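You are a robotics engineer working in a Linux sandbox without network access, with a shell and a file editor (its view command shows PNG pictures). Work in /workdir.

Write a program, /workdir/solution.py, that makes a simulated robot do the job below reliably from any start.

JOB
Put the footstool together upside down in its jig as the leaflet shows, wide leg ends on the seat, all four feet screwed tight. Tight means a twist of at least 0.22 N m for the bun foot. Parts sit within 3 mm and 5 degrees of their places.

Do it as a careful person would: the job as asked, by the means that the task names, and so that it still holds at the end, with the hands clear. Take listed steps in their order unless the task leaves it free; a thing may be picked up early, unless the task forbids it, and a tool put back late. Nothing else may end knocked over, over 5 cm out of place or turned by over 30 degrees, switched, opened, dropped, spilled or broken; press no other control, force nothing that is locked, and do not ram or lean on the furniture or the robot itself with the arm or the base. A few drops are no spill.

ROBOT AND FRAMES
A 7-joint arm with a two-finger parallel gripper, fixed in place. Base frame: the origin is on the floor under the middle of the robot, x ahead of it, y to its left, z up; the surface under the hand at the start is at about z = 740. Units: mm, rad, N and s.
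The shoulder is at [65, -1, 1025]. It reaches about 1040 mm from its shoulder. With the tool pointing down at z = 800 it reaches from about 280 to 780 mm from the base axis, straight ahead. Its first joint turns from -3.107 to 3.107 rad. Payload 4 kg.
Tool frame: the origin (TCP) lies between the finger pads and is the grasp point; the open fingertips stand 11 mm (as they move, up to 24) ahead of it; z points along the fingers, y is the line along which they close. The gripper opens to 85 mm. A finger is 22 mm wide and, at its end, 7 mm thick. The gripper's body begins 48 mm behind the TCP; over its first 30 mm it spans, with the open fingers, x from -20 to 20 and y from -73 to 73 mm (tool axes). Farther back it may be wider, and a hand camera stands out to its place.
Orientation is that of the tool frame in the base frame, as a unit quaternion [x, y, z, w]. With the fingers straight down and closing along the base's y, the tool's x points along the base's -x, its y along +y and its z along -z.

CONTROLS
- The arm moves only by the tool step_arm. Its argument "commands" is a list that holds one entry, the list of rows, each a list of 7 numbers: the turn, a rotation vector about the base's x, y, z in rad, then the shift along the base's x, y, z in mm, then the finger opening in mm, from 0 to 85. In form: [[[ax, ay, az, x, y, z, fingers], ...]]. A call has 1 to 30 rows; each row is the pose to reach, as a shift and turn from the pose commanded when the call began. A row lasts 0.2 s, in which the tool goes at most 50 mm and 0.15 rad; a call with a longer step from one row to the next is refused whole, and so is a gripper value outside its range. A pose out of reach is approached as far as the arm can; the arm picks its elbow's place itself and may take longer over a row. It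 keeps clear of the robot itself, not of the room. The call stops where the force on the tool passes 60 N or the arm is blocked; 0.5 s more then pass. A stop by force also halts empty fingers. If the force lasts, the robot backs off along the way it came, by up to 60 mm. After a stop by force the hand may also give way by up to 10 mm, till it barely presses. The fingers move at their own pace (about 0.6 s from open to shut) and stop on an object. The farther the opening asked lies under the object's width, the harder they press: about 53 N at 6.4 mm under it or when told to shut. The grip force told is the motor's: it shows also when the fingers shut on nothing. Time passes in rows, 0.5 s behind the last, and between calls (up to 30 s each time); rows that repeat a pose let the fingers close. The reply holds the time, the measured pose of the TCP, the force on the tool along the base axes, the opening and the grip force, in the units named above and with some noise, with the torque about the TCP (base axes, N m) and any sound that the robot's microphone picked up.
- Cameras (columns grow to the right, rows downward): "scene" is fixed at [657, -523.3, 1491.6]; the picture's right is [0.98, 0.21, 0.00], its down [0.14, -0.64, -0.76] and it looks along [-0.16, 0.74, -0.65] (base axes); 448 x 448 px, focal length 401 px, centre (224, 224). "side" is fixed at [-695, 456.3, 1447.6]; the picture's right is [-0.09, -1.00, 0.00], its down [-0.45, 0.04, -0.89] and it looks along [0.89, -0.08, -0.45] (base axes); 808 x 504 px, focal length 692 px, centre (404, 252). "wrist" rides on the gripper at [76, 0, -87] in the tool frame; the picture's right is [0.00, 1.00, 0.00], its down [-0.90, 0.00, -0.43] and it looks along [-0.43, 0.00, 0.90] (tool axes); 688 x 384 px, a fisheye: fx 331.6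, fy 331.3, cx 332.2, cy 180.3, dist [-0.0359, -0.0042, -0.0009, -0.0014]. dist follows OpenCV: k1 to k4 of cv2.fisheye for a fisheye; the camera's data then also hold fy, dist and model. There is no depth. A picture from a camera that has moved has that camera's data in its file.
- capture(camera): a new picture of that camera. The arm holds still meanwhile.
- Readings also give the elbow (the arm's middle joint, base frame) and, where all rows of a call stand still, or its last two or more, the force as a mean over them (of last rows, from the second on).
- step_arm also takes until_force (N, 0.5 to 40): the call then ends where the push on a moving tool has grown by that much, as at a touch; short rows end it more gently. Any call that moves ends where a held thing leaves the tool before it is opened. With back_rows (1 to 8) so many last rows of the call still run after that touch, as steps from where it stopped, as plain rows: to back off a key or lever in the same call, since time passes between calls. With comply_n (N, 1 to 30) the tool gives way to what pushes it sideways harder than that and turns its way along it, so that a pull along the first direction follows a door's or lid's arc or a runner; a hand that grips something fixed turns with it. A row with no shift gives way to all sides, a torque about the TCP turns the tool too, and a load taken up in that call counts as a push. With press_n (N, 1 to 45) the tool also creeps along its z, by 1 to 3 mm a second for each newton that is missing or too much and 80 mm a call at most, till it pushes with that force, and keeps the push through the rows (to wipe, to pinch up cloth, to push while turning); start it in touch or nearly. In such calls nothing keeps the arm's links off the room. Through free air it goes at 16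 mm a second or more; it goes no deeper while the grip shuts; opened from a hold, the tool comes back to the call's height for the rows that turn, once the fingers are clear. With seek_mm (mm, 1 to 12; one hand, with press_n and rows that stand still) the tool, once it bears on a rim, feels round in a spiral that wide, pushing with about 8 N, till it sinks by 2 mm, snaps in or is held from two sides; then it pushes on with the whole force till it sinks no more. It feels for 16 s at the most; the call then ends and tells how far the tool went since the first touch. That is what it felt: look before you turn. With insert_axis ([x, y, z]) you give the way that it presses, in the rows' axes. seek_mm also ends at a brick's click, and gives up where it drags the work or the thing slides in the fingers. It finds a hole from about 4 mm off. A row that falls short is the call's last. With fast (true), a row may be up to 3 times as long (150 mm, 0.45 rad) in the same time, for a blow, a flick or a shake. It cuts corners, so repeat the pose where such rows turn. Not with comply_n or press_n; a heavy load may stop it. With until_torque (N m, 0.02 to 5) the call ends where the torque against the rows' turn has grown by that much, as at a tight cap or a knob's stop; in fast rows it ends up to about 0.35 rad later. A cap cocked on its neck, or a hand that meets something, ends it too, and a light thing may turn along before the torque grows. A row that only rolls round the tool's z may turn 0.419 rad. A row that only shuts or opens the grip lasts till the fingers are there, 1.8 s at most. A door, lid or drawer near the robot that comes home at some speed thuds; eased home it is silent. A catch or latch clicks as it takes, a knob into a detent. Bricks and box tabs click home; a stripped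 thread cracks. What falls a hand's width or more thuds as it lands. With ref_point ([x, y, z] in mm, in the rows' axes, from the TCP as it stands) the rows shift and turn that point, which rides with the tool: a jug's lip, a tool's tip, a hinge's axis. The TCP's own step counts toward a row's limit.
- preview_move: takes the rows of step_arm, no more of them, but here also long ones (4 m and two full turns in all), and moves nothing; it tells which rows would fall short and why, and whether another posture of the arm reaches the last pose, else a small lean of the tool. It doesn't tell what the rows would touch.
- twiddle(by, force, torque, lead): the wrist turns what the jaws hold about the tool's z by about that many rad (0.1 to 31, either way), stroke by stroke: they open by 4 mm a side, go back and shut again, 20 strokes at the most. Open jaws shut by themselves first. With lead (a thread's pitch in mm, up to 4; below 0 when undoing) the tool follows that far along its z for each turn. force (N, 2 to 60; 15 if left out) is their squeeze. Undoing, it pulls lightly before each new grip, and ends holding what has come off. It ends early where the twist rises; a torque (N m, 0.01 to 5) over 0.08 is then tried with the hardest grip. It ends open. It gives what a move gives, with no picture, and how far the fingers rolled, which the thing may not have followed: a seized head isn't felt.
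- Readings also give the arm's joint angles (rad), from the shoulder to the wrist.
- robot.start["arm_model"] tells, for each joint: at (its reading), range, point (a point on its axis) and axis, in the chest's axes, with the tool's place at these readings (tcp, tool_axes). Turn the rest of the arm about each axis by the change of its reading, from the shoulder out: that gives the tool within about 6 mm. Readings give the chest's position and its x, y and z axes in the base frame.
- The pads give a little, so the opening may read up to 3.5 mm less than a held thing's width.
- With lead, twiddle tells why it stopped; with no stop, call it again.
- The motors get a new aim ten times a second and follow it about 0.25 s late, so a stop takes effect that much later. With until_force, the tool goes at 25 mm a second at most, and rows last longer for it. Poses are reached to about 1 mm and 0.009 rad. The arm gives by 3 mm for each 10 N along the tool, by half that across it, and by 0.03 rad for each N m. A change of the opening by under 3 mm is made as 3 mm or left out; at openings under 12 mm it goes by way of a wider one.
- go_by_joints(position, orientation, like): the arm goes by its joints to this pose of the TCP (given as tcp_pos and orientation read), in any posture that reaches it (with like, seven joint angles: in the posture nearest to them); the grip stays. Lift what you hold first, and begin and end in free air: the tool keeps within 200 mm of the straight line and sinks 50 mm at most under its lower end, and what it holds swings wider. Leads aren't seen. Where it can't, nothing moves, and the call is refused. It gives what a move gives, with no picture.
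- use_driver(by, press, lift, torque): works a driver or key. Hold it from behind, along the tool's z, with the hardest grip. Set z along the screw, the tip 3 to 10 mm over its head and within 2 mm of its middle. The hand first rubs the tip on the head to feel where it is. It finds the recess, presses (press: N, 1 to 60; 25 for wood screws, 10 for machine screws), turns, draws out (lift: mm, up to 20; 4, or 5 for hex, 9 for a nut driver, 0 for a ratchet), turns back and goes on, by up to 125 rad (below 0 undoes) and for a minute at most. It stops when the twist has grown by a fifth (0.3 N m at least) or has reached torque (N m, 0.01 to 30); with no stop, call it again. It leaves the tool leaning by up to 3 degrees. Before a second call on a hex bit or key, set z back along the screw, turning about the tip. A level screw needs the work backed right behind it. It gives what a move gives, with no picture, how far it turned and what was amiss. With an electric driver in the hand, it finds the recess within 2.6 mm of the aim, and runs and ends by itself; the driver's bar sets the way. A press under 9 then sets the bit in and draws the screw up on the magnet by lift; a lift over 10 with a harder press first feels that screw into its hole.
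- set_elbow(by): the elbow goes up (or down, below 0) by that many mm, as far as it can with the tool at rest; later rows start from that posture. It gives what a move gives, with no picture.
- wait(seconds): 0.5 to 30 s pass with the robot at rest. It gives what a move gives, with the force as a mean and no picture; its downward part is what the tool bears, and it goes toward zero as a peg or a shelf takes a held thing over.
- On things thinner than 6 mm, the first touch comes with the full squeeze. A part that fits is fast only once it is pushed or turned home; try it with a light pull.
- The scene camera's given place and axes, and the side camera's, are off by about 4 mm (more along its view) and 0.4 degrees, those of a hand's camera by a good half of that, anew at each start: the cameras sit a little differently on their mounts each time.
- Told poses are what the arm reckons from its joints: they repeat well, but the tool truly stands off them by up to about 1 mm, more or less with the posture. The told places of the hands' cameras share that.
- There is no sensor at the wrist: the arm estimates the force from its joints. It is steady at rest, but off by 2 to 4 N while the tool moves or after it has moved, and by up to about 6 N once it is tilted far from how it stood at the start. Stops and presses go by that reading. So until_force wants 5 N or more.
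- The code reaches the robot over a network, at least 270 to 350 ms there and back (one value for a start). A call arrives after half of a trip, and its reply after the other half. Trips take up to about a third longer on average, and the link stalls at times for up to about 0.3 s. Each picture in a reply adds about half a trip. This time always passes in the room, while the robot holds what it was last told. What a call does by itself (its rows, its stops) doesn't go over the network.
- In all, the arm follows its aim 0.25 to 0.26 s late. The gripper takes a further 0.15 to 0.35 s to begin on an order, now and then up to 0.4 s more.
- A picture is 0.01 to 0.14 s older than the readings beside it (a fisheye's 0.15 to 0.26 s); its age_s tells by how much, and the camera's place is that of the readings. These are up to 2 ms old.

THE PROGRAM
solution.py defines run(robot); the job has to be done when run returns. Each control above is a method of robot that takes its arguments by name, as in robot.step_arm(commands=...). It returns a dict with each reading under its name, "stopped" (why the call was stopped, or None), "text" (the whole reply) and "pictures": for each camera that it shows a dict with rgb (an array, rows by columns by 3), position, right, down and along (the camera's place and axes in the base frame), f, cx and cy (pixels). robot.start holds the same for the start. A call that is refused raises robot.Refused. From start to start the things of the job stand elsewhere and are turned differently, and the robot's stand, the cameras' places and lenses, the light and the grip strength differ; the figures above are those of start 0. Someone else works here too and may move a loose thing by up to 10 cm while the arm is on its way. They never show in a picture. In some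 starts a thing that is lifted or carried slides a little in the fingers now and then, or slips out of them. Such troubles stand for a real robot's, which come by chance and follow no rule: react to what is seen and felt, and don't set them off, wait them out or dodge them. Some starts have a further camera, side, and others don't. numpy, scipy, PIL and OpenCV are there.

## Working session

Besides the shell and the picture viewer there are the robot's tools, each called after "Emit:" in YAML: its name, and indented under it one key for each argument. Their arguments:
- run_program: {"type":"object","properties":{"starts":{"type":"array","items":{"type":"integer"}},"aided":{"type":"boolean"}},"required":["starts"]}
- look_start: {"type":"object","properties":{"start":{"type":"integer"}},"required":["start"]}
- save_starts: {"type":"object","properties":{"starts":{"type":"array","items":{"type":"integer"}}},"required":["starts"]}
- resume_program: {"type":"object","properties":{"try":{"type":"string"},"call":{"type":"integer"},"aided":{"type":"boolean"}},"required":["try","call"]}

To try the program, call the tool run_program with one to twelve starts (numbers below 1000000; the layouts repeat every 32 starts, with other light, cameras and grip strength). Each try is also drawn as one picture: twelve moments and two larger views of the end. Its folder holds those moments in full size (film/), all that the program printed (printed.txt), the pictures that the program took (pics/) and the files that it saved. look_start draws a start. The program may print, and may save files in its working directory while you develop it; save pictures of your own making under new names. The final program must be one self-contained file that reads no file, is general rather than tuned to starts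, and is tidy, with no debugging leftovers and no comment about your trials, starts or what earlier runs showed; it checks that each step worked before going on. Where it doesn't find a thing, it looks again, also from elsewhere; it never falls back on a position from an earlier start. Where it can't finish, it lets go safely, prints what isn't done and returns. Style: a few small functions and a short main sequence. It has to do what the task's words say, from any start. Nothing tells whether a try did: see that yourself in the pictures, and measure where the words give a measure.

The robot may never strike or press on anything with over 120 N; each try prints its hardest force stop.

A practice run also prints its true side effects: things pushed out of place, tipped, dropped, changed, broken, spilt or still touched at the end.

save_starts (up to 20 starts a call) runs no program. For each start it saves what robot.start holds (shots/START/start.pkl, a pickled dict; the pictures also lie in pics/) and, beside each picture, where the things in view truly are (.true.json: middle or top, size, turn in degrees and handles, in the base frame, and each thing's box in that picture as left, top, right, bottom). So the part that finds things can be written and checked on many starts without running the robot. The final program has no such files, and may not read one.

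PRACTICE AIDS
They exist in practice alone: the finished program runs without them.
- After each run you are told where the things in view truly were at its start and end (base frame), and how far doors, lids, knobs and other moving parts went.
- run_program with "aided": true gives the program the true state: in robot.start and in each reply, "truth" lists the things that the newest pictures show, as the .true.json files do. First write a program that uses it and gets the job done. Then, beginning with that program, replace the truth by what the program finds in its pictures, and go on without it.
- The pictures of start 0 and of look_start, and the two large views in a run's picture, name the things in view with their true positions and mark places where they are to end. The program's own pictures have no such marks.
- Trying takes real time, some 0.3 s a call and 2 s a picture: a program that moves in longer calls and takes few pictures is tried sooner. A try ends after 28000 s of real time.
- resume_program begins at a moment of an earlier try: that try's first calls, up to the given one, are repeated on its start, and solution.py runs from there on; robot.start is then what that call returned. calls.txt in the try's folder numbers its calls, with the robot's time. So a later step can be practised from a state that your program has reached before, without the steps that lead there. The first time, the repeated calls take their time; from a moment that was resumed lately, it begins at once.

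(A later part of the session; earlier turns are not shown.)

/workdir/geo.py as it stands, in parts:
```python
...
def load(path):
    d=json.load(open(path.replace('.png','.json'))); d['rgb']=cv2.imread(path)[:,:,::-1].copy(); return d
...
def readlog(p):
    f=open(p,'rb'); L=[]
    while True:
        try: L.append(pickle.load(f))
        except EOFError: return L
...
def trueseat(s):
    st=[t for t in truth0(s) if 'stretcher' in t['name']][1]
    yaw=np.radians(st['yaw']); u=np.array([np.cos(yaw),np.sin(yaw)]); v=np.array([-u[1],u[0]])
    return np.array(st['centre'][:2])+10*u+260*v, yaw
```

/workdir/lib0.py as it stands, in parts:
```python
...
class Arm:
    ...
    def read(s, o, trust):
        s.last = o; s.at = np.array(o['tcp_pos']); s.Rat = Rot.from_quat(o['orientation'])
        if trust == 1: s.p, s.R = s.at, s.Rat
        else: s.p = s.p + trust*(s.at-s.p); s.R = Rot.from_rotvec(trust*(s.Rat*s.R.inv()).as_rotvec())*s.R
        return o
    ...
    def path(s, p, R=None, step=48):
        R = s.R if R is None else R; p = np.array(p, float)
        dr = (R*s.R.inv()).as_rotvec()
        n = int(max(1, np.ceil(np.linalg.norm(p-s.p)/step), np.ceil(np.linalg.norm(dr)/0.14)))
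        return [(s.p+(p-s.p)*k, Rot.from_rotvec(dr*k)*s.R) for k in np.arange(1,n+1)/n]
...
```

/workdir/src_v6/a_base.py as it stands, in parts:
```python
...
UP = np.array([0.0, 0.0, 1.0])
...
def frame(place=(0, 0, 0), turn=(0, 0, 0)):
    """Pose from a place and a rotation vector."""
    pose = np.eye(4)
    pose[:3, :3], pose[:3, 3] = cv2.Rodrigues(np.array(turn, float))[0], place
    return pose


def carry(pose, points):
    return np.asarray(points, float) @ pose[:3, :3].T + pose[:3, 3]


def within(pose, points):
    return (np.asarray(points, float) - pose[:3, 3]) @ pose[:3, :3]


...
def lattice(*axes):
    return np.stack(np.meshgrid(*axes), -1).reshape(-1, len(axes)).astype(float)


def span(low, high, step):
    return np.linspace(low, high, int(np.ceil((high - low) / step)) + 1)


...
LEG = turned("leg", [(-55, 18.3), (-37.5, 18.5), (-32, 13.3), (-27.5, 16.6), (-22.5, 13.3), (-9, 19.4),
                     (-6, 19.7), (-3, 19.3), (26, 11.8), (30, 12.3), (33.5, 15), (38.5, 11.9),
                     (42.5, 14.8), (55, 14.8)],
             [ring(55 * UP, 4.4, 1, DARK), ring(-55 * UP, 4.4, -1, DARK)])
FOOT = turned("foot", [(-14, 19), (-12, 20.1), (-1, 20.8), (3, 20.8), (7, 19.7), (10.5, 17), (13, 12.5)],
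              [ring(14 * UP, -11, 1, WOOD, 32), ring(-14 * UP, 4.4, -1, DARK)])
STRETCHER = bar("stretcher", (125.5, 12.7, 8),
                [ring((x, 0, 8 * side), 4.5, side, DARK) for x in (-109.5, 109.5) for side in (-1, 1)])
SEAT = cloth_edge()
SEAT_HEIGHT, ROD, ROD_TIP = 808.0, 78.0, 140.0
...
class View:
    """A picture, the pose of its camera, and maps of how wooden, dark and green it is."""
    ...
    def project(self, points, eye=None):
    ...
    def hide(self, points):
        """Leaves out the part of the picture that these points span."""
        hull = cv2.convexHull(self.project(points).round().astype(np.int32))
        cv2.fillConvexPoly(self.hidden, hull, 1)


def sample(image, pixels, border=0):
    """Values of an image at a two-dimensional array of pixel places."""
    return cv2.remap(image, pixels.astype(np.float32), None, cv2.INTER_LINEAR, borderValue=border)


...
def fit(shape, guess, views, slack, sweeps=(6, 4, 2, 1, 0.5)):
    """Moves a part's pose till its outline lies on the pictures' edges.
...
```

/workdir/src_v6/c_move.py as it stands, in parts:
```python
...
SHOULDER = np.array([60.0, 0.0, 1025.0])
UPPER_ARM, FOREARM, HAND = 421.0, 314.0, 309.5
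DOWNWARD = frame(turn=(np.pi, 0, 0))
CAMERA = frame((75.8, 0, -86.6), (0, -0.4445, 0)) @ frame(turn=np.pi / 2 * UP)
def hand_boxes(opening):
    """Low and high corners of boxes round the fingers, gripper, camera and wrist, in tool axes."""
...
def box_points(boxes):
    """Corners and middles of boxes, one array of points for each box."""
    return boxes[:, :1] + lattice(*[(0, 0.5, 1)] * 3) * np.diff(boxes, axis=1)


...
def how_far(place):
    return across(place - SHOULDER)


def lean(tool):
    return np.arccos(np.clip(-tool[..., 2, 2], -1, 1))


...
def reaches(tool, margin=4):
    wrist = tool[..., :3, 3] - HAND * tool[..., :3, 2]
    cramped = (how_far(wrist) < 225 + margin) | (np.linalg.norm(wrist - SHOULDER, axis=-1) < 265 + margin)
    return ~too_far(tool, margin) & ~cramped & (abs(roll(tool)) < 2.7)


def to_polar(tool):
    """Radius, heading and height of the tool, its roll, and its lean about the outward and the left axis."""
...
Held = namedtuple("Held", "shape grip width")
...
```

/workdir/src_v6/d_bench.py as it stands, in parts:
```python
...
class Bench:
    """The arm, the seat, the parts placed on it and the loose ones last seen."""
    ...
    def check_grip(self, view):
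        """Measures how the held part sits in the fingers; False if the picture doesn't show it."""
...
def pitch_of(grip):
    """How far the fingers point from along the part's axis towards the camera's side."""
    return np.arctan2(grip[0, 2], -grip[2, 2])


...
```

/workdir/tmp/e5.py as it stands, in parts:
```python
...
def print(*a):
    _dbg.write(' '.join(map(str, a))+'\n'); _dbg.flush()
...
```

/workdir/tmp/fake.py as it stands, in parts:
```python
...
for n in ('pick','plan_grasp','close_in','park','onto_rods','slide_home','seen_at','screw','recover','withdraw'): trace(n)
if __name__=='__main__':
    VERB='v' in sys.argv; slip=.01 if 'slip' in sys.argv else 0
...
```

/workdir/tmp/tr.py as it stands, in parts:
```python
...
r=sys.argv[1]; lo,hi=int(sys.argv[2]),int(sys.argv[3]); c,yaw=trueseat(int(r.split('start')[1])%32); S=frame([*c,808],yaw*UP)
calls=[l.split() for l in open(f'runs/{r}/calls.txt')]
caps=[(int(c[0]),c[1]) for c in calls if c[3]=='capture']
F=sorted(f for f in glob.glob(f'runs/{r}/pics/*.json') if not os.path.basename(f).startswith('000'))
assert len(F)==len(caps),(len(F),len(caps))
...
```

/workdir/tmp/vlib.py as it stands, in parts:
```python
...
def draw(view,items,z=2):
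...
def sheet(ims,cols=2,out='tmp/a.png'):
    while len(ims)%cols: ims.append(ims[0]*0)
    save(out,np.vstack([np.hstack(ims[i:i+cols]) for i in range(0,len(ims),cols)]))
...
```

```bash
cd /workdir && grep -E "UPSET|park |install" runs/023_start170/dbg.txt | cut -c1-120 | head -20; cat > tmp/t4.py <<'E'
exec(open('tmp/vlib.py').read())
L=readlog('runs/023_start170/log.pkl')
for n in (190-1,191,194,195):
    k,o=L[n][1],L[n][2]; print(n,L[n][0],o.get('tcp_pos'),o.get('orientation'),o.get('joint angles'),o.get('elbow'))
    T=frame(o['tcp_pos'],Rotation.from_quat(o['orientation']).as_rotvec()); w=T[:3,3]-HAND*T[:3,2]
    print('   polar',to_polar(T),'wrist',w,how_far(w),np.linalg.norm(w-SHOULDER),'reaches',reaches(T), 'cam',carry(T,[76,0,-150]))
print(L[195][2]['text'])
E
OMP_NUM_THREADS=1 python tmp/t4.py; grep -h "robot's body" runs/0*/dbg.txt | wc -l;  grep -l "robot's body" runs/0*/dbg.txt
```

```text
[33 t65] install leg -> True (4.3s)
[53 t104] install leg -> True (1.9s)
[62 t122] onto_rods UPSET the part slipped out
[86 t168] park  -> None (0.2s)
[99 t198] park  -> None (0.3s)
[116 t227] install leg -> True (9.6s)
[125 t242] onto_rods UPSET the part slipped out
[159 t303] park UPSET the part slipped out
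[182 t356] park  -> None (0.2s)
[191 t376] park UPSET the arm fell short
[195 t390] park UPSET the arm fell short
[199 t405] park UPSET the arm fell short
[203 t420] park UPSET the arm fell short
[207 t434] park UPSET the arm fell short
[211 t449] park UPSET the arm fell short
[215 t463] park UPSET the arm fell short
[219 t478] park UPSET the arm fell short
[223 t492] park UPSET the arm fell short
[227 t507] park UPSET the arm fell short
[231 t521] park UPSET the arm fell short
189 step_arm [19.3, 505.7, 779.3] [-0.491, 0.821, 0.152, 0.25] [1.581, 0.801, -0.45, 2.101, 1.834, 0.737, 0.66] [63.2, 300.0, 1320.1]
   polar [507.34   1.65 779.3    2.57  -0.32  -0.5 ] wrist [ -61.49  352.58 1035.85] 372.9280091876713 373.08579860321043 reaches True cam [-49.75 376.03 861.13]
191 step_arm [1.4, 495.0, 1018.7] [0.606, 0.641, 0.42, -0.211] [1.19, 0.421, -1.112, 2.238, 1.777, 1.047, -1.862] [130.0, 151.1, 1411.1]
   polar [ 498.46    1.69 1018.7    -0.06   -0.39   -0.9 ] wrist [ -72.5   248.97 1191.32] 282.0292315929919 327.41752857654785 reaches True cam [ -47.77  421.38 1161.66]
194 go_by_joints [1.7, 494.7, 1110.6] [0.665, 0.747, 0.0, -0.001] [1.66, 0.452, -0.045, 1.066, 0.017, 1.621, -0.014] [48.8, 183.0, 1403.0]
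   polar [ 498.12    1.69 1110.6    -0.      0.     -0.  ] wrist [   2.16  494.29 1420.1 ] 497.66081293508046 635.428836072701 reaches True cam [  -6.87  569.99 1260.71]
195 step_arm [-1.6, 493.0, 1018.8] [0.696, 0.553, 0.371, -0.269] [1.14, 0.421, -1.162, 2.227, 1.747, 1.021, -2.11] [138.1, 147.9, 1411.1]
   polar [ 496.83    1.7  1018.8    -0.35   -0.37   -0.88] wrist [ -69.34  250.17 1198.34] 281.6248967308968 330.69432409323383 reaches True cam [ -25.82  418.63 1167.66]
time_s: 390.4
tcp_pos: [-1.6, 493.0, 1018.8]
orientation: [0.696, 0.553, 0.371, -0.269]
ft_force: [-0.4, 3.0, 0.0]
torque: [-0.72, 0.15, 0.09]
gripper_width: 29.3
finger_force: 24.0
joint angles: [1.14, 0.421, -1.162, 2.227, 1.747, 1.021, -2.11]
elbow: [138.1, 147.9, 1411.1]
out of reach, approached as far as the arm can: row 8 (row 8: the arm would meet the robot's body; short by 6.0 mm and 0.07 rad)
joints allow a turn about the tool's z of: [0.873, -0.349]
chest position: [0.0, 0.0, 1024.8]
chest axes: [[1.0, 0.0, 0.0], [0.0, 1.0, 0.0], [0.0, 0.0, 1.0]]
12
runs/023_start170/dbg.txt
```

```bash
cd /workdir && cat > tmp/pics.py <<'E'
exec(open('tmp/vlib.py').read())
import json,glob,os
from PIL import Image
def caps(r):
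    calls=[l.split() for l in open(f'runs/{r}/calls.txt')]
    F=sorted(f for f in glob.glob(f'runs/{r}/pics/*.json') if not os.path.basename(f).startswith('000'))
    return dict(zip([int(c[0]) for c in calls if c[3]=='capture'],F))
def pic(f):
    j=json.load(open(f)); j['rgb']=np.array(Image.open(f[:-4]+'png').convert('RGB')); return j
if __name__=='__main__':
    C=caps(sys.argv[1]); ims=[]
    for n in map(int,sys.argv[2:]):
        im=pic(C[n])['rgb']; im=(255*(im/255)**.7).astype('u1')[110:330,200:460]; im=cv2.resize(im,None,fx=1.5,fy=1.5,interpolation=cv2.INTER_CUBIC); cv2.putText(im,str(n),(5,20),0,.7,(255,255,0),2); ims.append(im)
    sheet(ims,4)
E
OMP_NUM_THREADS=1 python tmp/pics.py 022_start189 158 160 162 164 169 172 179 188 198 210 220 238 248 266 275 280; sed -n 158,285p runs/022_start189/calls.txt | awk '{printf "%s:%s%s ", $1,$2,substr($4,1,1)}'
```

```text
158:272.9c 159:277.3s 160:277.6c 161:278.9s 162:279.1c 163:280.4s 164:280.7c 165:281.9s 166:283.3s 167:284.8s 168:288.3s 169:288.6c 170:289.8s 171:290.8s 172:291.1c 173:292.3s 174:292.6c 175:293.9s 176:295.7s 177:297.3s 178:304.8s 179:305.1c 180:306.3s 181:307.3s 182:308.3s 183:308.6c 184:310.0s 185:311.9s 186:313.5s 187:330.9s 188:331.2c 189:332.5s 190:333.5s 191:334.5s 192:335.5s 193:335.8c 194:337.0s 195:338.5s 196:340.0s 197:357.4s 198:357.7c 199:358.9s 200:359.9s 201:361.0s 202:362.0s 203:362.3c 204:363.5s 205:363.9c 206:365.1s 207:366.6s 208:368.0s 209:373.4s 210:373.7c 211:374.9s 212:375.9s 213:376.3c 214:377.5s 215:377.8c 216:379.0s 217:380.6s 218:382.0s 219:388.2s 220:388.5c 221:389.9s 222:390.2c 223:391.4s 224:391.7c 225:393.0s 226:394.4s 227:395.8s 228:413.4s 229:413.7c 230:414.9s 231:415.9s 232:416.9s 233:417.2c 234:418.5s 235:419.9s 236:421.3s 237:425.0s 238:425.3c 239:426.5s 240:427.6s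 241:427.9c 242:429.1s 243:429.4c 244:430.6s 245:432.0s 246:433.5s 247:451.5s 248:451.8c 249:453.1s 250:454.1s 251:455.1s 252:456.3s 253:457.3s 254:458.3s 255:460.4s 256:461.4s 257:463.0g 258:465.2s 259:465.5c 260:466.8s 261:467.1c 262:468.3s 263:469.8s 264:471.2s 265:489.6s 266:489.9c 267:491.1s 268:492.2s 269:493.2s 270:494.4s 271:495.4s 272:496.4s 273:496.7c 274:497.9s 275:498.2c 276:499.5s 277:501.4s 278:502.6s 279:519.8s 280:520.1c 281:522.1s 282:524.5s 283:525.6s 284:526.6s 285:531.8s 
```

View /workdir/tmp/a.png

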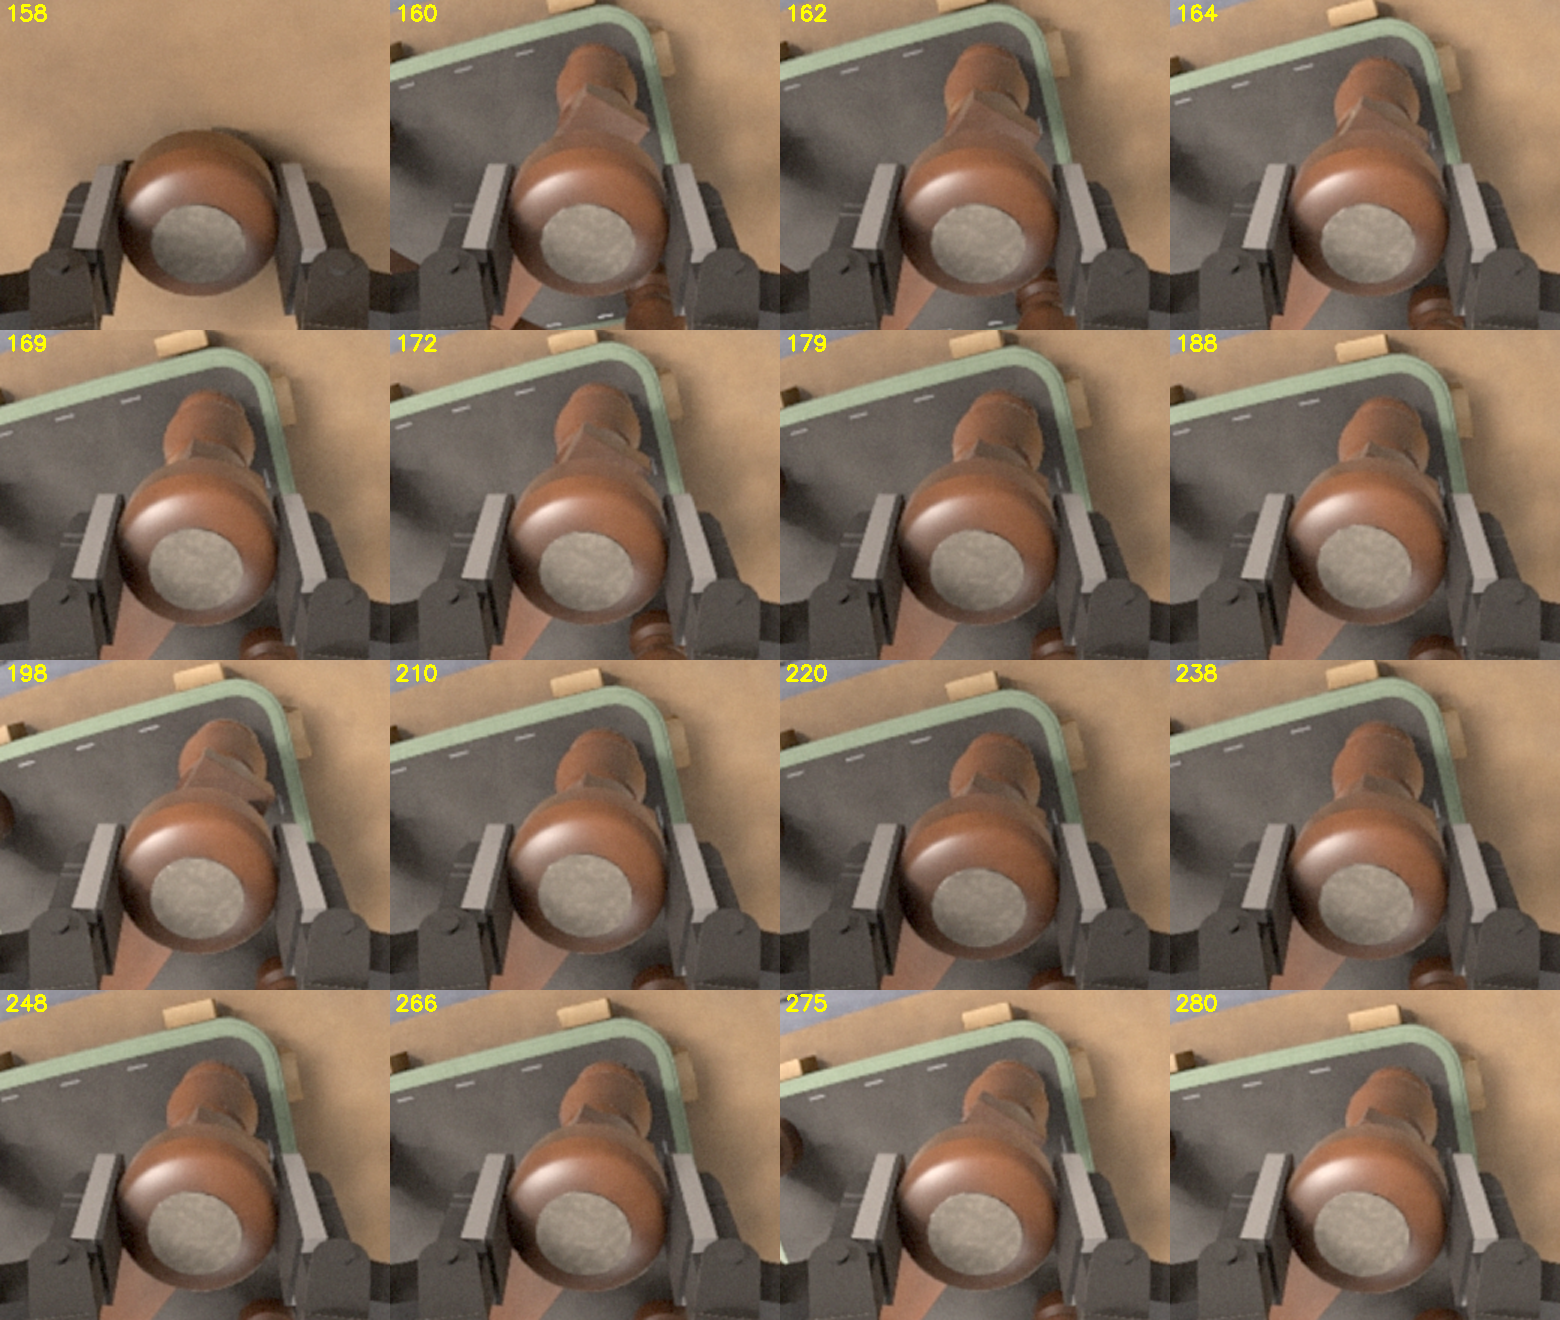

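```bash
cd /workdir && cat > tmp/t5.py <<'E'
exec(open('tmp/pics.py').read().split("if __name__")[0])
r='022_start189'; C=caps(r); c,yaw=trueseat(189%32); g=frame([*c,808],yaw*UP)
def view(n,w,mount=np.eye(4),white=1.):
    v=View(pic(C[n]),mount,white); v.tool=v.told@np.linalg.inv(CAMERA)
    for p in box_points(hand_boxes(w)[:10]): v.hide(carry(v.tool,p))
    return v
V=[view(n,85) for n in list(C)[:6]]
seat,q,mount=fit(SEAT,g,V,(15,15,0,0,0,.1,3,3,4,.005,.005,.005)); print(seat[:3,3],q,mount[:3,3])
px=np.vstack([sample(v.rgb,v.project(carry(seat,lattice(span(-60,60,10),span(-60,60,10),[0])))[None])[0] for v in V])+1
white=np.median(px/px.mean(1,keepdims=True),0)
RODS=lattice((ROD,-ROD),(-ROD,ROD))
G=[(LEG,frame((*r,55))) for r in RODS]+[(STRETCHER,frame(118*UP,a*UP)) for a in (-np.pi/4,np.pi/4)]
v=view(158,41,mount,white); p=lean(v.tool)
class Rb: start={'gripper_width':41,'stopped':None,'tcp_pos':[0,0,0],'orientation':[0,0,0,1]}
b=Bench(Rb()); b.seat=seat; b.arm.held=Held(FOOT,frame((0,0,1),(0,-.15,0))@DOWNWARD@frame(-11*UP),41.6)
ims=[]
for n in [k for k in C if 158<=k<=280]:
    v=view(n,41,mount,white)
    for sh,gg in G: v.hide(carry(seat@gg,sh.bulk))
    h=v.hidden.copy(); b.check_grip(v); g=b.arm.held.grip; P=v.tool@np.linalg.inv(g); v.hidden=h
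    print(n,'in tool',np.linalg.inv(g)[:3,3],'pitch',pitch_of(g).round(2),'bottom',within(seat,carry(P,-14*UP)),'q',round(fit(FOOT,P,[v],(.01,)*3+(.0001,)*3)[1],2))
    if n in (158,160,162,164,169,172): ims.append(draw(v,[(FOOT,P)],3)[330:990,660:1320][::1])
sheet(ims,3)
E
OMP_NUM_THREADS=1 python tmp/t5.py
```

```text
[557.24 303.92 808.  ] 0.793543008577927 [-0.73 -3.19 -4.55]
158 in tool [ 0.96 -0.02 10.72] pitch 0.17 bottom [ -14.68 -321.6   -54.76] q 0.8
160 in tool [ 1.42 -0.06 10.71] pitch 0.16 bottom [ 78.41 -77.6  163.97] q 0.79
162 in tool [ 3.48 -0.15  8.34] pitch 0.16 bottom [ 79.56 -79.08 154.86] q 0.97
164 in tool [ 4.3  -0.19  7.64] pitch 0.19 bottom [ 79.42 -80.33 152.49] q 0.88
169 in tool [ 4.33 -0.17  8.23] pitch 0.25 bottom [ 79.48 -80.8  135.44] q 0.84
172 in tool [ 4.05 -0.15  8.65] pitch 0.19 bottom [ 79.94 -81.32 150.83] q 0.92
174 in tool [ 4.64 -0.22  8.03] pitch 0.2 bottom [ 81.65 -80.7  152.46] q 0.89
179 in tool [ 5.   -0.24  7.84] pitch 0.2 bottom [ 82.56 -81.82 136.78] q 0.83
183 in tool [ 4.89 -0.24  7.81] pitch 0.21 bottom [ 82.17 -81.7  152.74] q 0.93
188 in tool [ 4.44 -0.19  8.49] pitch 0.27 bottom [ 80.99 -83.54 135.33] q 0.77
193 in tool [ 4.92 -0.17  8.6 ] pitch 0.23 bottom [ 82.34 -84.63 152.01] q 0.96
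198 in tool [ 4.92 -0.19  8.33] pitch 0.23 bottom [ 75.76 -77.52 145.35] q 0.86
203 in tool [ 4.87 -0.18  8.32] pitch 0.23 bottom [ 75.82 -76.47 150.84] q 0.95
205 in tool [ 4.63 -0.17  8.56] pitch 0.22 bottom [ 80.71 -79.89 151.81] q 0.84
210 in tool [ 4.36 -0.16  8.87] pitch 0.28 bottom [ 81.62 -80.66 135.59] q 0.77
213 in tool [ 4.21 -0.16  9.16] pitch 0.24 bottom [ 81.71 -81.09 151.03] q 0.91
215 in tool [ 3.91 -0.16  9.5 ] pitch 0.25 bottom [ 80.23 -79.94 151.71] q 0.88
220 in tool [ 4.68 -0.4   6.13] pitch 0.19 bottom [ 82.84 -81.43 138.5 ] q 0.85
222 in tool [ 4.45 -0.36  6.32] pitch 0.19 bottom [ 83.03 -81.98 152.9 ] q 0.9
224 in tool [ 3.98 -0.31  6.73] pitch 0.19 bottom [ 80.56 -80.67 151.67] q 0.92
229 in tool [ 4.12 -0.31  6.42] pitch 0.19 bottom [ 80.91 -81.16 145.25] q 0.94
233 in tool [ 3.94 -0.27  6.63] pitch 0.19 bottom [ 81.46 -80.6  151.11] q 0.97
238 in tool [ 3.5  -0.24  7.3 ] pitch 0.25 bottom [ 81.22 -81.11 135.36] q 0.84
241 in tool [ 3.65 -0.25  7.36] pitch 0.21 bottom [ 82.36 -81.51 151.81] q 0.84
243 in tool [ 3.54 -0.25  7.36] pitch 0.23 bottom [ 80.22 -79.97 151.74] q 0.84
248 in tool [ 3.31 -0.28  7.21] pitch 0.29 bottom [ 81.16 -85.22 135.34] q 0.76
259 in tool [ 3.66 -0.29  7.19] pitch 0.24 bottom [ 81.27 -80.82 163.83] q 0.86
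261 in tool [ 3.52 -0.29  7.18] pitch 0.23 bottom [ 79.79 -79.85 152.  ] q 0.85
266 in tool [ 3.62 -0.33  6.89] pitch 0.28 bottom [ 81.67 -86.21 134.86] q 0.89
273 in tool [ 4.04 -0.37  6.61] pitch 0.26 bottom [ 82.45 -86.24 152.46] q 1.0
275 in tool [ 4.02 -0.33  6.85] pitch 0.25 bottom [ 79.9  -80.2  151.95] q 0.92
280 in tool [ 3.69 -0.39  6.38] pitch 0.29 bottom [ 81.11 -81.71 134.79] q 0.85
```

View /workdir/tmp/a.png

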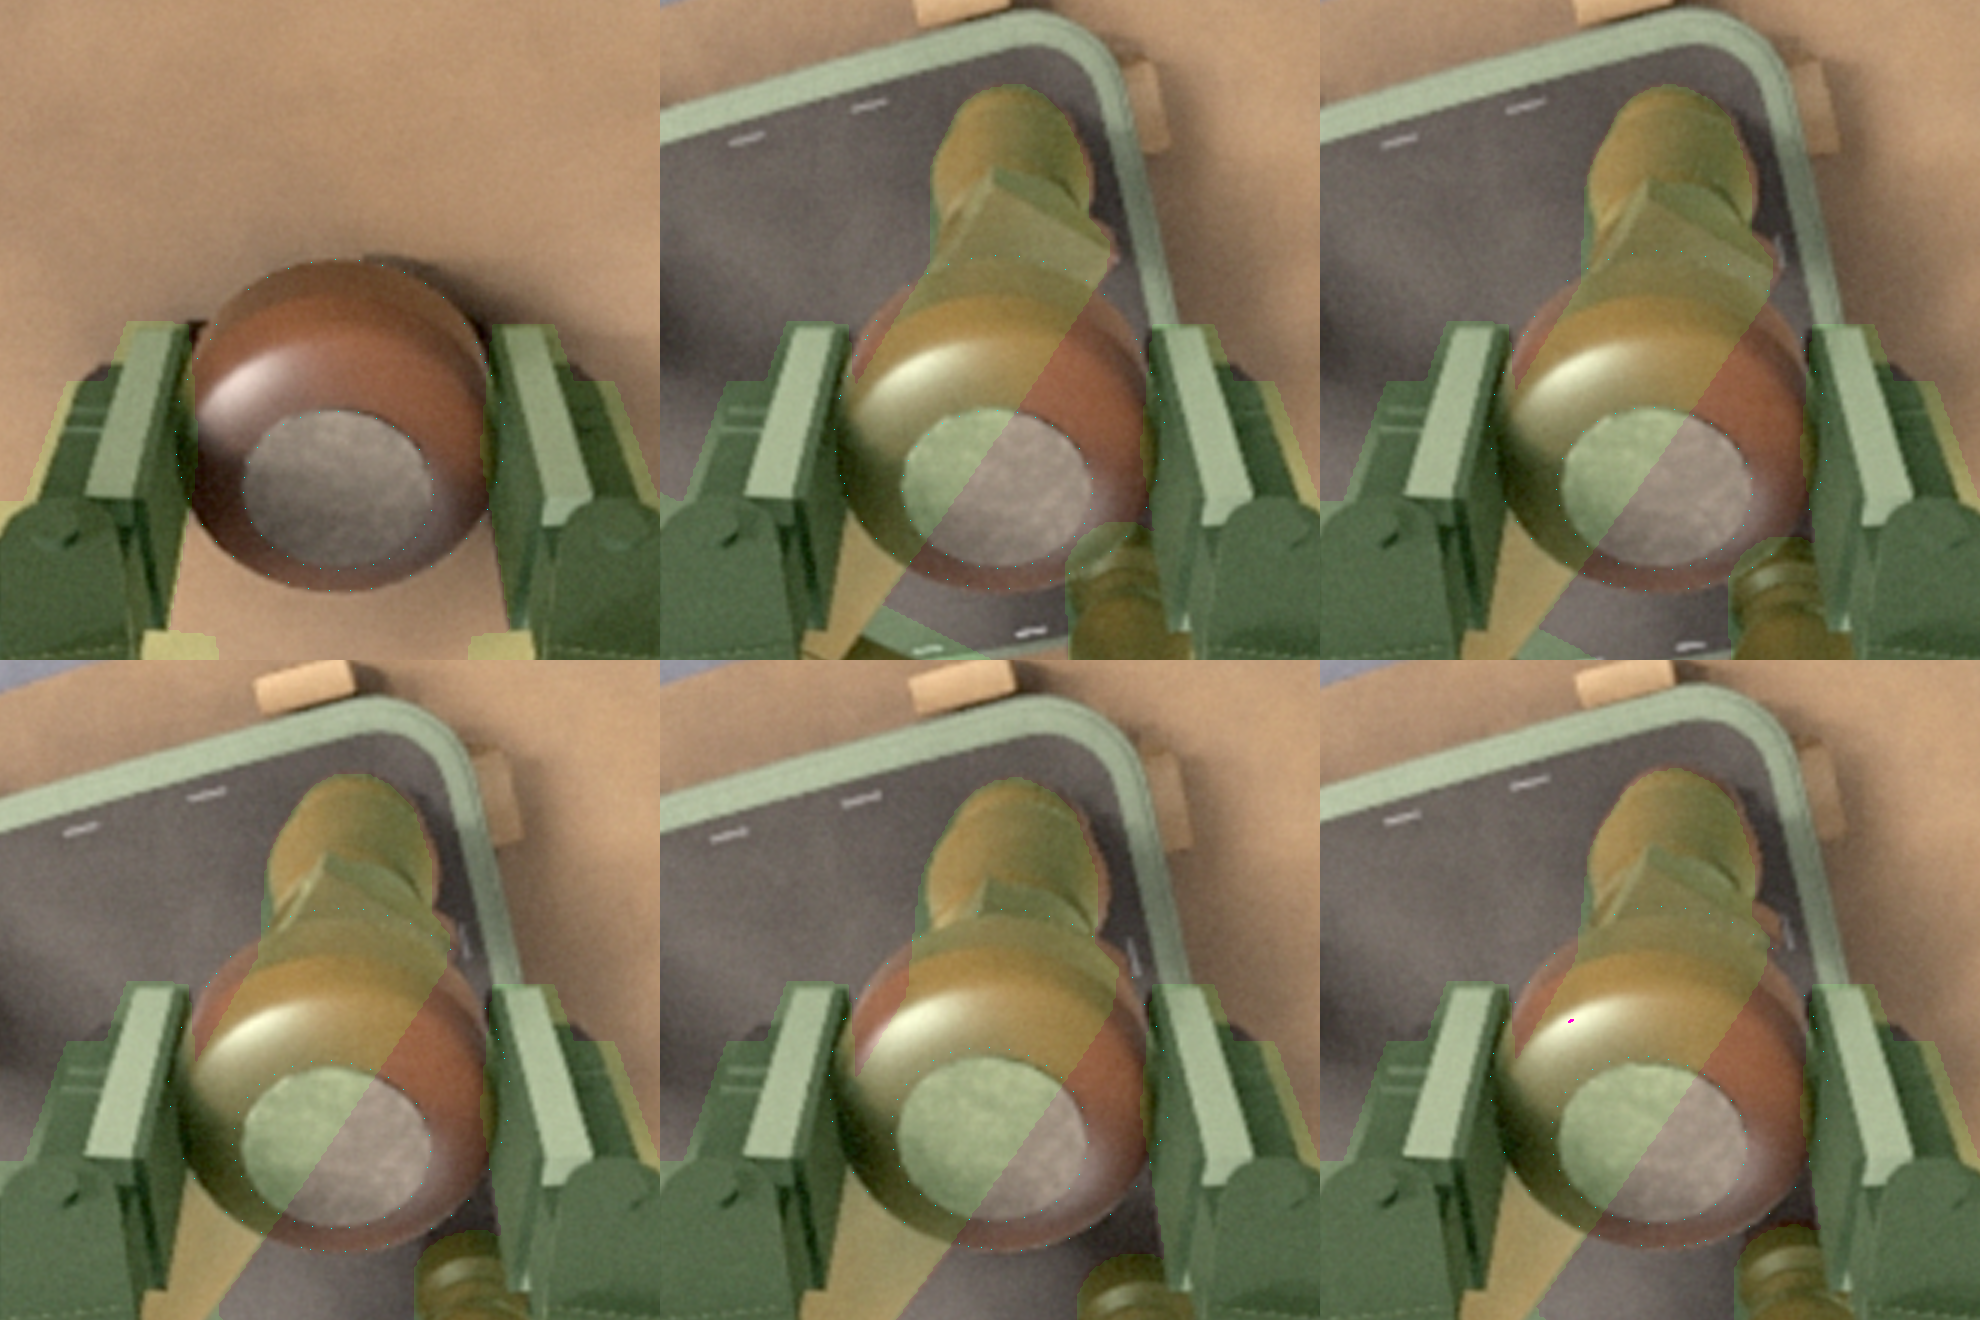

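```bash
cd /workdir; ls; cat build.sh; wc -l src/*.py; diff -r src src_v6 && echo same; cp tmp/final_v6.py solution.py; cat src/a_base.py
```

```text
build.sh
geo.py
lib0.py
pics
runs
shots
solution.py
src
src_v1
src_v2pre
src_v3
src_v4
src_v5
src_v6
start0
tmp
#!/bin/bash
cd /workdir; cat src/a_base.py src/b_find.py src/c_move.py src/d_bench.py > solution.py
[ "$1" = final ] || cat src/z_debug.py >> solution.py
  297 src/a_base.py
  171 src/b_find.py
  224 src/c_move.py
  582 src/d_bench.py
   60 src/z_debug.py
   38 src/z_drop.py
   11 src/z_resume.py
   12 src/z_wig.py
 1395 total
same
"""Assembles the footstool upside down in its jig: four legs, two stretchers, four screwed-on feet.

Poses are 4x4 matrices in the base frame (mm). The seat's frame has x away from the robot, y to
its left and z up from the cloth. Parts are found by fitting their outlines to the wrist pictures.
"""
from collections import namedtuple
from contextlib import suppress
from itertools import product

import cv2
import numpy as np
from scipy.spatial.transform import Rotation

UP = np.array([0.0, 0.0, 1.0])
WOOD, DARK, GREEN = range(3)


# ---------------------------------------------------------------- geometry

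def frame(place=(0, 0, 0), turn=(0, 0, 0)):
    """Pose from a place and a rotation vector."""
    pose = np.eye(4)
    pose[:3, :3], pose[:3, 3] = cv2.Rodrigues(np.array(turn, float))[0], place
    return pose


def carry(pose, points):
    return np.asarray(points, float) @ pose[:3, :3].T + pose[:3, 3]


def within(pose, points):
    return (np.asarray(points, float) - pose[:3, 3]) @ pose[:3, :3]


def raised(pose, height):
    return frame(height * UP) @ pose


def turn_between(start, end):
    return Rotation.from_matrix(end[:3, :3] @ start[:3, :3].T).as_rotvec()


def apart(start, end):
    """Distance and angle between two poses."""
    return np.linalg.norm(end[:3, 3] - start[:3, 3]), np.linalg.norm(turn_between(start, end))


def close(start, end, distance, angle=np.inf):
    return all(np.less(apart(start, end), (distance, angle)))


def between(start, end, share):
    pose = frame(turn=share * turn_between(start, end)) @ start
    pose[:3, 3] = start[:3, 3] + share * (end[:3, 3] - start[:3, 3])
    return pose


def unit(vectors):
    return vectors / (np.linalg.norm(vectors, axis=-1, keepdims=True) + 1e-9)


def across(vectors):
    return np.linalg.norm(vectors[..., :2], axis=-1)


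def level(angle):
    return np.stack([np.cos(angle), np.sin(angle), 0 * angle], -1)


def wrap(angle):
    return (angle + np.pi) % (2 * np.pi) - np.pi


def lattice(*axes):
    return np.stack(np.meshgrid(*axes), -1).reshape(-1, len(axes)).astype(float)


def span(low, high, step):
    return np.linspace(low, high, int(np.ceil((high - low) / step)) + 1)


def fourfold(points):
    return np.vstack([carry(frame(turn=k * np.pi / 2 * UP), points) for k in range(4)])


# ---------------------------------------------------------------- shapes of the parts

class Shape:
    """A part's surface (rows of a point and its normal), the marks on it, and a test for its inside."""

    def __init__(self, name, skin, marks, contains):
        self.name, self.skin, self.marks, self.contains = name, skin, marks, contains
        points = np.vstack([skin[:, :3], skin[:, :3] * (1, 0.2, 1)])
        self.bulk = points[np.unique(np.round(points / 7), axis=0, return_index=True)[1]]


def ring(centre, radius, facing, tone, count=16):
    """A flat circle on a face, with the given tone inside (outside for a negative radius)."""
    spokes = level(np.arange(count) * 2 * np.pi / count)
    return np.column_stack([centre + abs(radius) * spokes, np.sign(radius) * spokes,
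                            np.tile([0, 0, facing, tone], (count, 1))])


def turned(name, profile, marks):
    """A part turned about z, from (height, radius) pairs."""
    heights, radii = np.array(profile, float).T
    slopes = np.arctan2(-np.diff(radii), np.diff(heights))
    rows = [(h, r, a) for h, r, before, after
            in zip(heights, radii, [-1.5, *slopes], [*slopes, 1.5])
            for a in np.arange(before, after, 0.22)]
    rows += [(h, np.interp(h, heights, radii), slope)
             for low, high, slope in zip(heights, heights[1:], slopes)
             for h in span(low, high, 3)[1:-1]]
    skin = []
    for k, (h, r, slope) in enumerate(rows):
        spokes = level((np.arange(40) + 0.38 * k) * np.pi / 20)
        skin.append(np.hstack([r * spokes + h * UP, np.cos(slope) * spokes + np.sin(slope) * UP]))

    def contains(points):
        radius = np.interp(points[..., 2], heights + np.linspace(0.3, -0.3, len(heights)), radii, 0, 0)
        return across(points) < radius - 0.4
    return Shape(name, np.vstack(skin), np.vstack(marks), contains)


def bar(name, half, marks):
    """A box along x with the given half sizes."""
    skin = []
    for along, a, b in ((0, 1, 2), (1, 2, 0), (2, 0, 1)):
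        stations = span(-half[along], half[along], 3)[1:-1]
        for station, angle in product(stations, np.arange(0.08, 2 * np.pi, np.pi / 20)):
            row = np.zeros(6)
            row[[3 + a, 3 + b]] = np.cos(angle), np.sin(angle)
            row[:3] = np.sign(row[3:]) * half
            row[along] = station
            skin.append(row)
    return Shape(name, np.array(skin), np.vstack(marks),
                 lambda points: (abs(points) < np.array(half) - 0.3).all(-1))


def cloth_edge(half=106.0, corner=20.0):
    """The line between the seat's dark cloth and its green rim."""
    straight = half - corner
    side = [(half, y, 0, -1, 0, 0) for y in span(-straight, straight, 5)]
    side += [(*(corner * way + [straight, straight, 0]), *-way) for way in level(span(0.2, 1.4, 0.3))]
    edge = fourfold(np.reshape(side, (-1, 3))).reshape(-1, 6)
    return Shape("seat", np.zeros((0, 6)), np.column_stack([edge, np.tile([0, 0, 1, GREEN], (len(edge), 1))]),
                 lambda points: points[..., 2] < -1e9)


LEG = turned("leg", [(-55, 18.3), (-37.5, 18.5), (-32, 13.3), (-27.5, 16.6), (-22.5, 13.3), (-9, 19.4),
                     (-6, 19.7), (-3, 19.3), (26, 11.8), (30, 12.3), (33.5, 15), (38.5, 11.9),
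                     (42.5, 14.8), (55, 14.8)],
             [ring(55 * UP, 4.4, 1, DARK), ring(-55 * UP, 4.4, -1, DARK)])
FOOT = turned("foot", [(-14, 19), (-12, 20.1), (-1, 20.8), (3, 20.8), (7, 19.7), (10.5, 17), (13, 12.5)],
              [ring(14 * UP, -11, 1, WOOD, 32), ring(-14 * UP, 4.4, -1, DARK)])
STRETCHER = bar("stretcher", (125.5, 12.7, 8),
                [ring((x, 0, 8 * side), 4.5, side, DARK) for x in (-109.5, 109.5) for side in (-1, 1)])
SEAT = cloth_edge()

SEAT_HEIGHT, ROD, ROD_TIP = 808.0, 78.0, 140.0
JIG = np.vstack([fourfold(lattice([116], span(-116, 116, 8), [0, -18, -36])),           # the seat's rim
                 fourfold(lattice([129], [-87, -76, -64, -53, 53, 64, 76, 87], [-26, -41])),  # fences
                 fourfold(lattice([ROD], [ROD], span(0, ROD_TIP, 7))),                   # rods
                 lattice([-70, 50], [220, 320], [-41, -49])])                            # pegs


# ---------------------------------------------------------------- pictures

class View:
    """A picture, the pose of its camera, and maps of how wooden, dark and green it is."""

    def __init__(self, picture, mount=np.eye(4), white=1.0):
        self.lens = picture
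        u, _, vt = np.linalg.svd(np.array([picture["right"], picture["down"], picture["along"]]).T)
        self.told = frame(picture["position"])
        self.told[:3, :3] = u @ vt
        self.eye = self.told @ mount
        self.rgb = cv2.GaussianBlur((picture["rgb"] / white).astype(np.float32), (0, 0), 0.7)
        self.hidden = np.zeros(self.rgb.shape[:2], np.float32)
        logs = np.log(self.rgb + 8)
        red, blue, light = logs[..., 0] - logs[..., 1], logs[..., 2] - logs[..., 1], logs.mean(2)
        self.board = np.clip(1.6 - np.hypot(red - 0.2, blue + 0.28) / 0.13, 0, 1)
        self.table = cv2.erode(np.uint8((blue > 0.05) & (blue - red > 0.13) & (light > 3.5)), np.ones((3, 3)))
        self.grey = np.clip(1.5 - np.hypot(red, blue) / 0.12, 0, 1) * (abs(light - 4.05) < 0.85)
        warmth = np.minimum(red + 0.68 * blue, red)
        wood = np.clip(np.minimum(warmth - 0.025, 0.42 - warmth) / 0.07, 0, 1)
        green = np.clip((np.minimum(-red, -blue) - 0.02) / 0.07, 0, 1)
        self.tones = np.dstack([wood, -1.5 * light, green])

    def project(self, points, eye=None):
        lens, p = self.lens, within(self.eye if eye is None else eye, points)
        if lens.get("dist") is None:
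            scale = 1 / np.maximum(p[..., 2], 1)
        else:
            radius = np.hypot(p[..., 0], p[..., 1]) + 1e-9
            angle = np.minimum(np.arctan2(radius, p[..., 2]), 1.5)
            scale = angle * np.polyval([*lens["dist"][::-1], 1], angle * angle) / radius
        focal = [lens["f"], lens.get("fy") or lens["f"]]
        return p[..., :2] * scale[..., None] * focal + [lens["cx"], lens["cy"]]

    def wood(self):
        return np.where(self.hidden > 0, np.float32(np.nan), cv2.blur(self.tones[..., WOOD], (3, 3)))

    def hide(self, points):
        """Leaves out the part of the picture that these points span."""
        hull = cv2.convexHull(self.project(points).round().astype(np.int32))
        cv2.fillConvexPoly(self.hidden, hull, 1)


def sample(image, pixels, border=0):
    """Values of an image at a two-dimensional array of pixel places."""
    return cv2.remap(image, pixels.astype(np.float32), None, cv2.INTER_LINEAR, borderValue=border)


def outline(shape, pose, view):
    """The edges of a part that the camera sees: their points, outward normals and tones."""
    eye = within(pose, view.eye[:3, 3])
    skin, marks = shape.skin, shape.marks
    skin = skin[abs((unit(eye - skin[:, :3]) * skin[:, 3:]).sum(1)) < 0.08]
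    steps = np.outer([-1, 1], np.linspace(2, 10.4, 13) ** 2).reshape(-1, 1, 1)
    skin = skin[~shape.contains(skin[:, :3] + steps * unit(eye - skin[:, :3])).any(0)]
    cells = np.floor(view.project(carry(pose, skin[:, :3])) * np.linalg.norm(eye) / view.lens["f"] / 3)
    skin = skin[np.unique(cells @ (1, 1e4), return_index=True)[1]]
    marks = marks[(unit(eye - marks[:, :3]) * marks[:, 6:9]).sum(1) > 0.3]
    edges = np.vstack([skin, marks[:, :6]])
    return edges[:, :3], edges[:, 3:], np.r_[np.full(len(skin), WOOD), marks[:, 9]].astype(int)


def nearest_edges(view, pixels, normals, tones, reach):
    """For each outline pixel, the distance along its normal to a fitting edge, and its strength."""
    steps = np.arange(-reach - 3, reach + 3.1, 0.5)
    lines = pixels[:, None] + steps[:, None] * normals[:, None]
    rgb, rows = sample(view.rgb, lines), np.arange(len(pixels))
    tone = cv2.blur(sample(view.tones, lines)[rows, :, tones], (3, 1))
    change = np.linalg.norm(rgb[:, 7:-3] - rgb[:, 3:-7], axis=2)[:, 1:-1]
    change /= cv2.blur(rgb.mean(2), (13, 1))[:, 6:-6] + 15
    contrast = np.clip(tone[:, 1:-11] - tone[:, 11:-1], 0, 0.6) / 0.6
    merit = np.sqrt(change) * contrast * np.exp(-0.5 * (steps[6:-6] / reach) ** 2)
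    best = merit.argmax(1)
    near = abs(np.arange(change.shape[1]) - best[:, None]) <= 3
    weights = near * (change / (change * near + 1e-6).max(1, keepdims=True)) ** 4 + 1e-9
    distance = (weights * steps[6:-6]).sum(1) / weights.sum(1)
    return distance, contrast[rows, best] * np.clip(change[rows, best] / 0.12, 0, 1)


def rarity(outward):
    """Weights that let the few edge points of one direction count beside the many of another."""
    weights = (outward @ outward.T > 0.9).sum(1) ** -0.5
    return weights / weights.sum()


def match(shape, pose, view, eye, reach):
    """Pairs the outline's visible points with edges: (points, normals, offsets, strengths, weights)."""
    points, outward, tones = outline(shape, pose, view)
    pixels = view.project(carry(pose, points), eye)
    normals = unit(view.project(carry(pose, points + 0.2 * outward), eye) - pixels)
    seen = sample(view.hidden, (pixels + 2 * normals)[None], 1)[0] < 0.1 if len(points) else np.zeros(0, bool)
    if not seen.any():
        return points[seen], normals[seen], *np.zeros((3, 0))
    distance, strength = nearest_edges(view, pixels[seen], normals[seen], tones[seen], reach)
    return points[seen], normals[seen], (pixels * normals).sum(1)[seen] + distance, strength, rarity(outward)[seen]


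def fit(shape, guess, views, slack, sweeps=(6, 4, 2, 1, 0.5)):
    """Moves a part's pose till its outline lies on the pictures' edges.

    slack gives the expected error of the guess: shift and turn in the part's own axes, and
    optionally of the camera on its mount. Returns the pose, the share of the outline that
    matches, and the camera's correction.
    """
    slack = np.r_[slack, np.zeros(12 - len(slack))]
    free, x = np.flatnonzero(slack), np.zeros(12)

    def poses(values):
        return guess @ frame(values[:3], values[3:6]), frame(values[6:9], values[9:])

    def misses(values, matches):
        pose, mount = poses(values)
        return np.concatenate([(view.project(carry(pose, points), view.eye @ mount) * normals).sum(1) - offsets
                               for view, (points, normals, offsets, *_) in zip(views, matches)])

    pixels_per_mm = views[0].lens["f"] / np.linalg.norm(views[0].eye[:3, 3] - guess[:3, 3])
    for reach in np.ceil(np.array(sweeps) * pixels_per_mm + 1):
        pose, mount = poses(x)
        matches = [match(shape, pose, view, view.eye @ mount, reach) for view in views]
        strength, miss = np.concatenate([m[3] for m in matches]), misses(x, matches)
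        if len(miss) < 12:
            return guess, 0, mount
        slopes = np.array([misses(x + 1e-3 * slack * np.eye(12)[k], matches) - miss for k in free]).T / 1e-3
        step = np.zeros(len(free))
        for scale in (reach, reach / 2, reach / 3, reach / 4):
            weighted = slopes.T * strength / (1 + ((miss + slopes @ step) / scale) ** 2) ** 2
            step = -np.linalg.solve(weighted @ slopes + np.eye(len(free)), weighted @ miss + x[free] / slack[free])
        x[free] += step * slack[free]
    weights = np.concatenate([m[4] for m in matches]) / len(views)
    matched = strength * (abs(misses(x, matches)) < 0.7 + 0.4 * pixels_per_mm)
    return poses(x)[0], weights @ matched / max(weights.sum(), 0.4), poses(x)[1]
```

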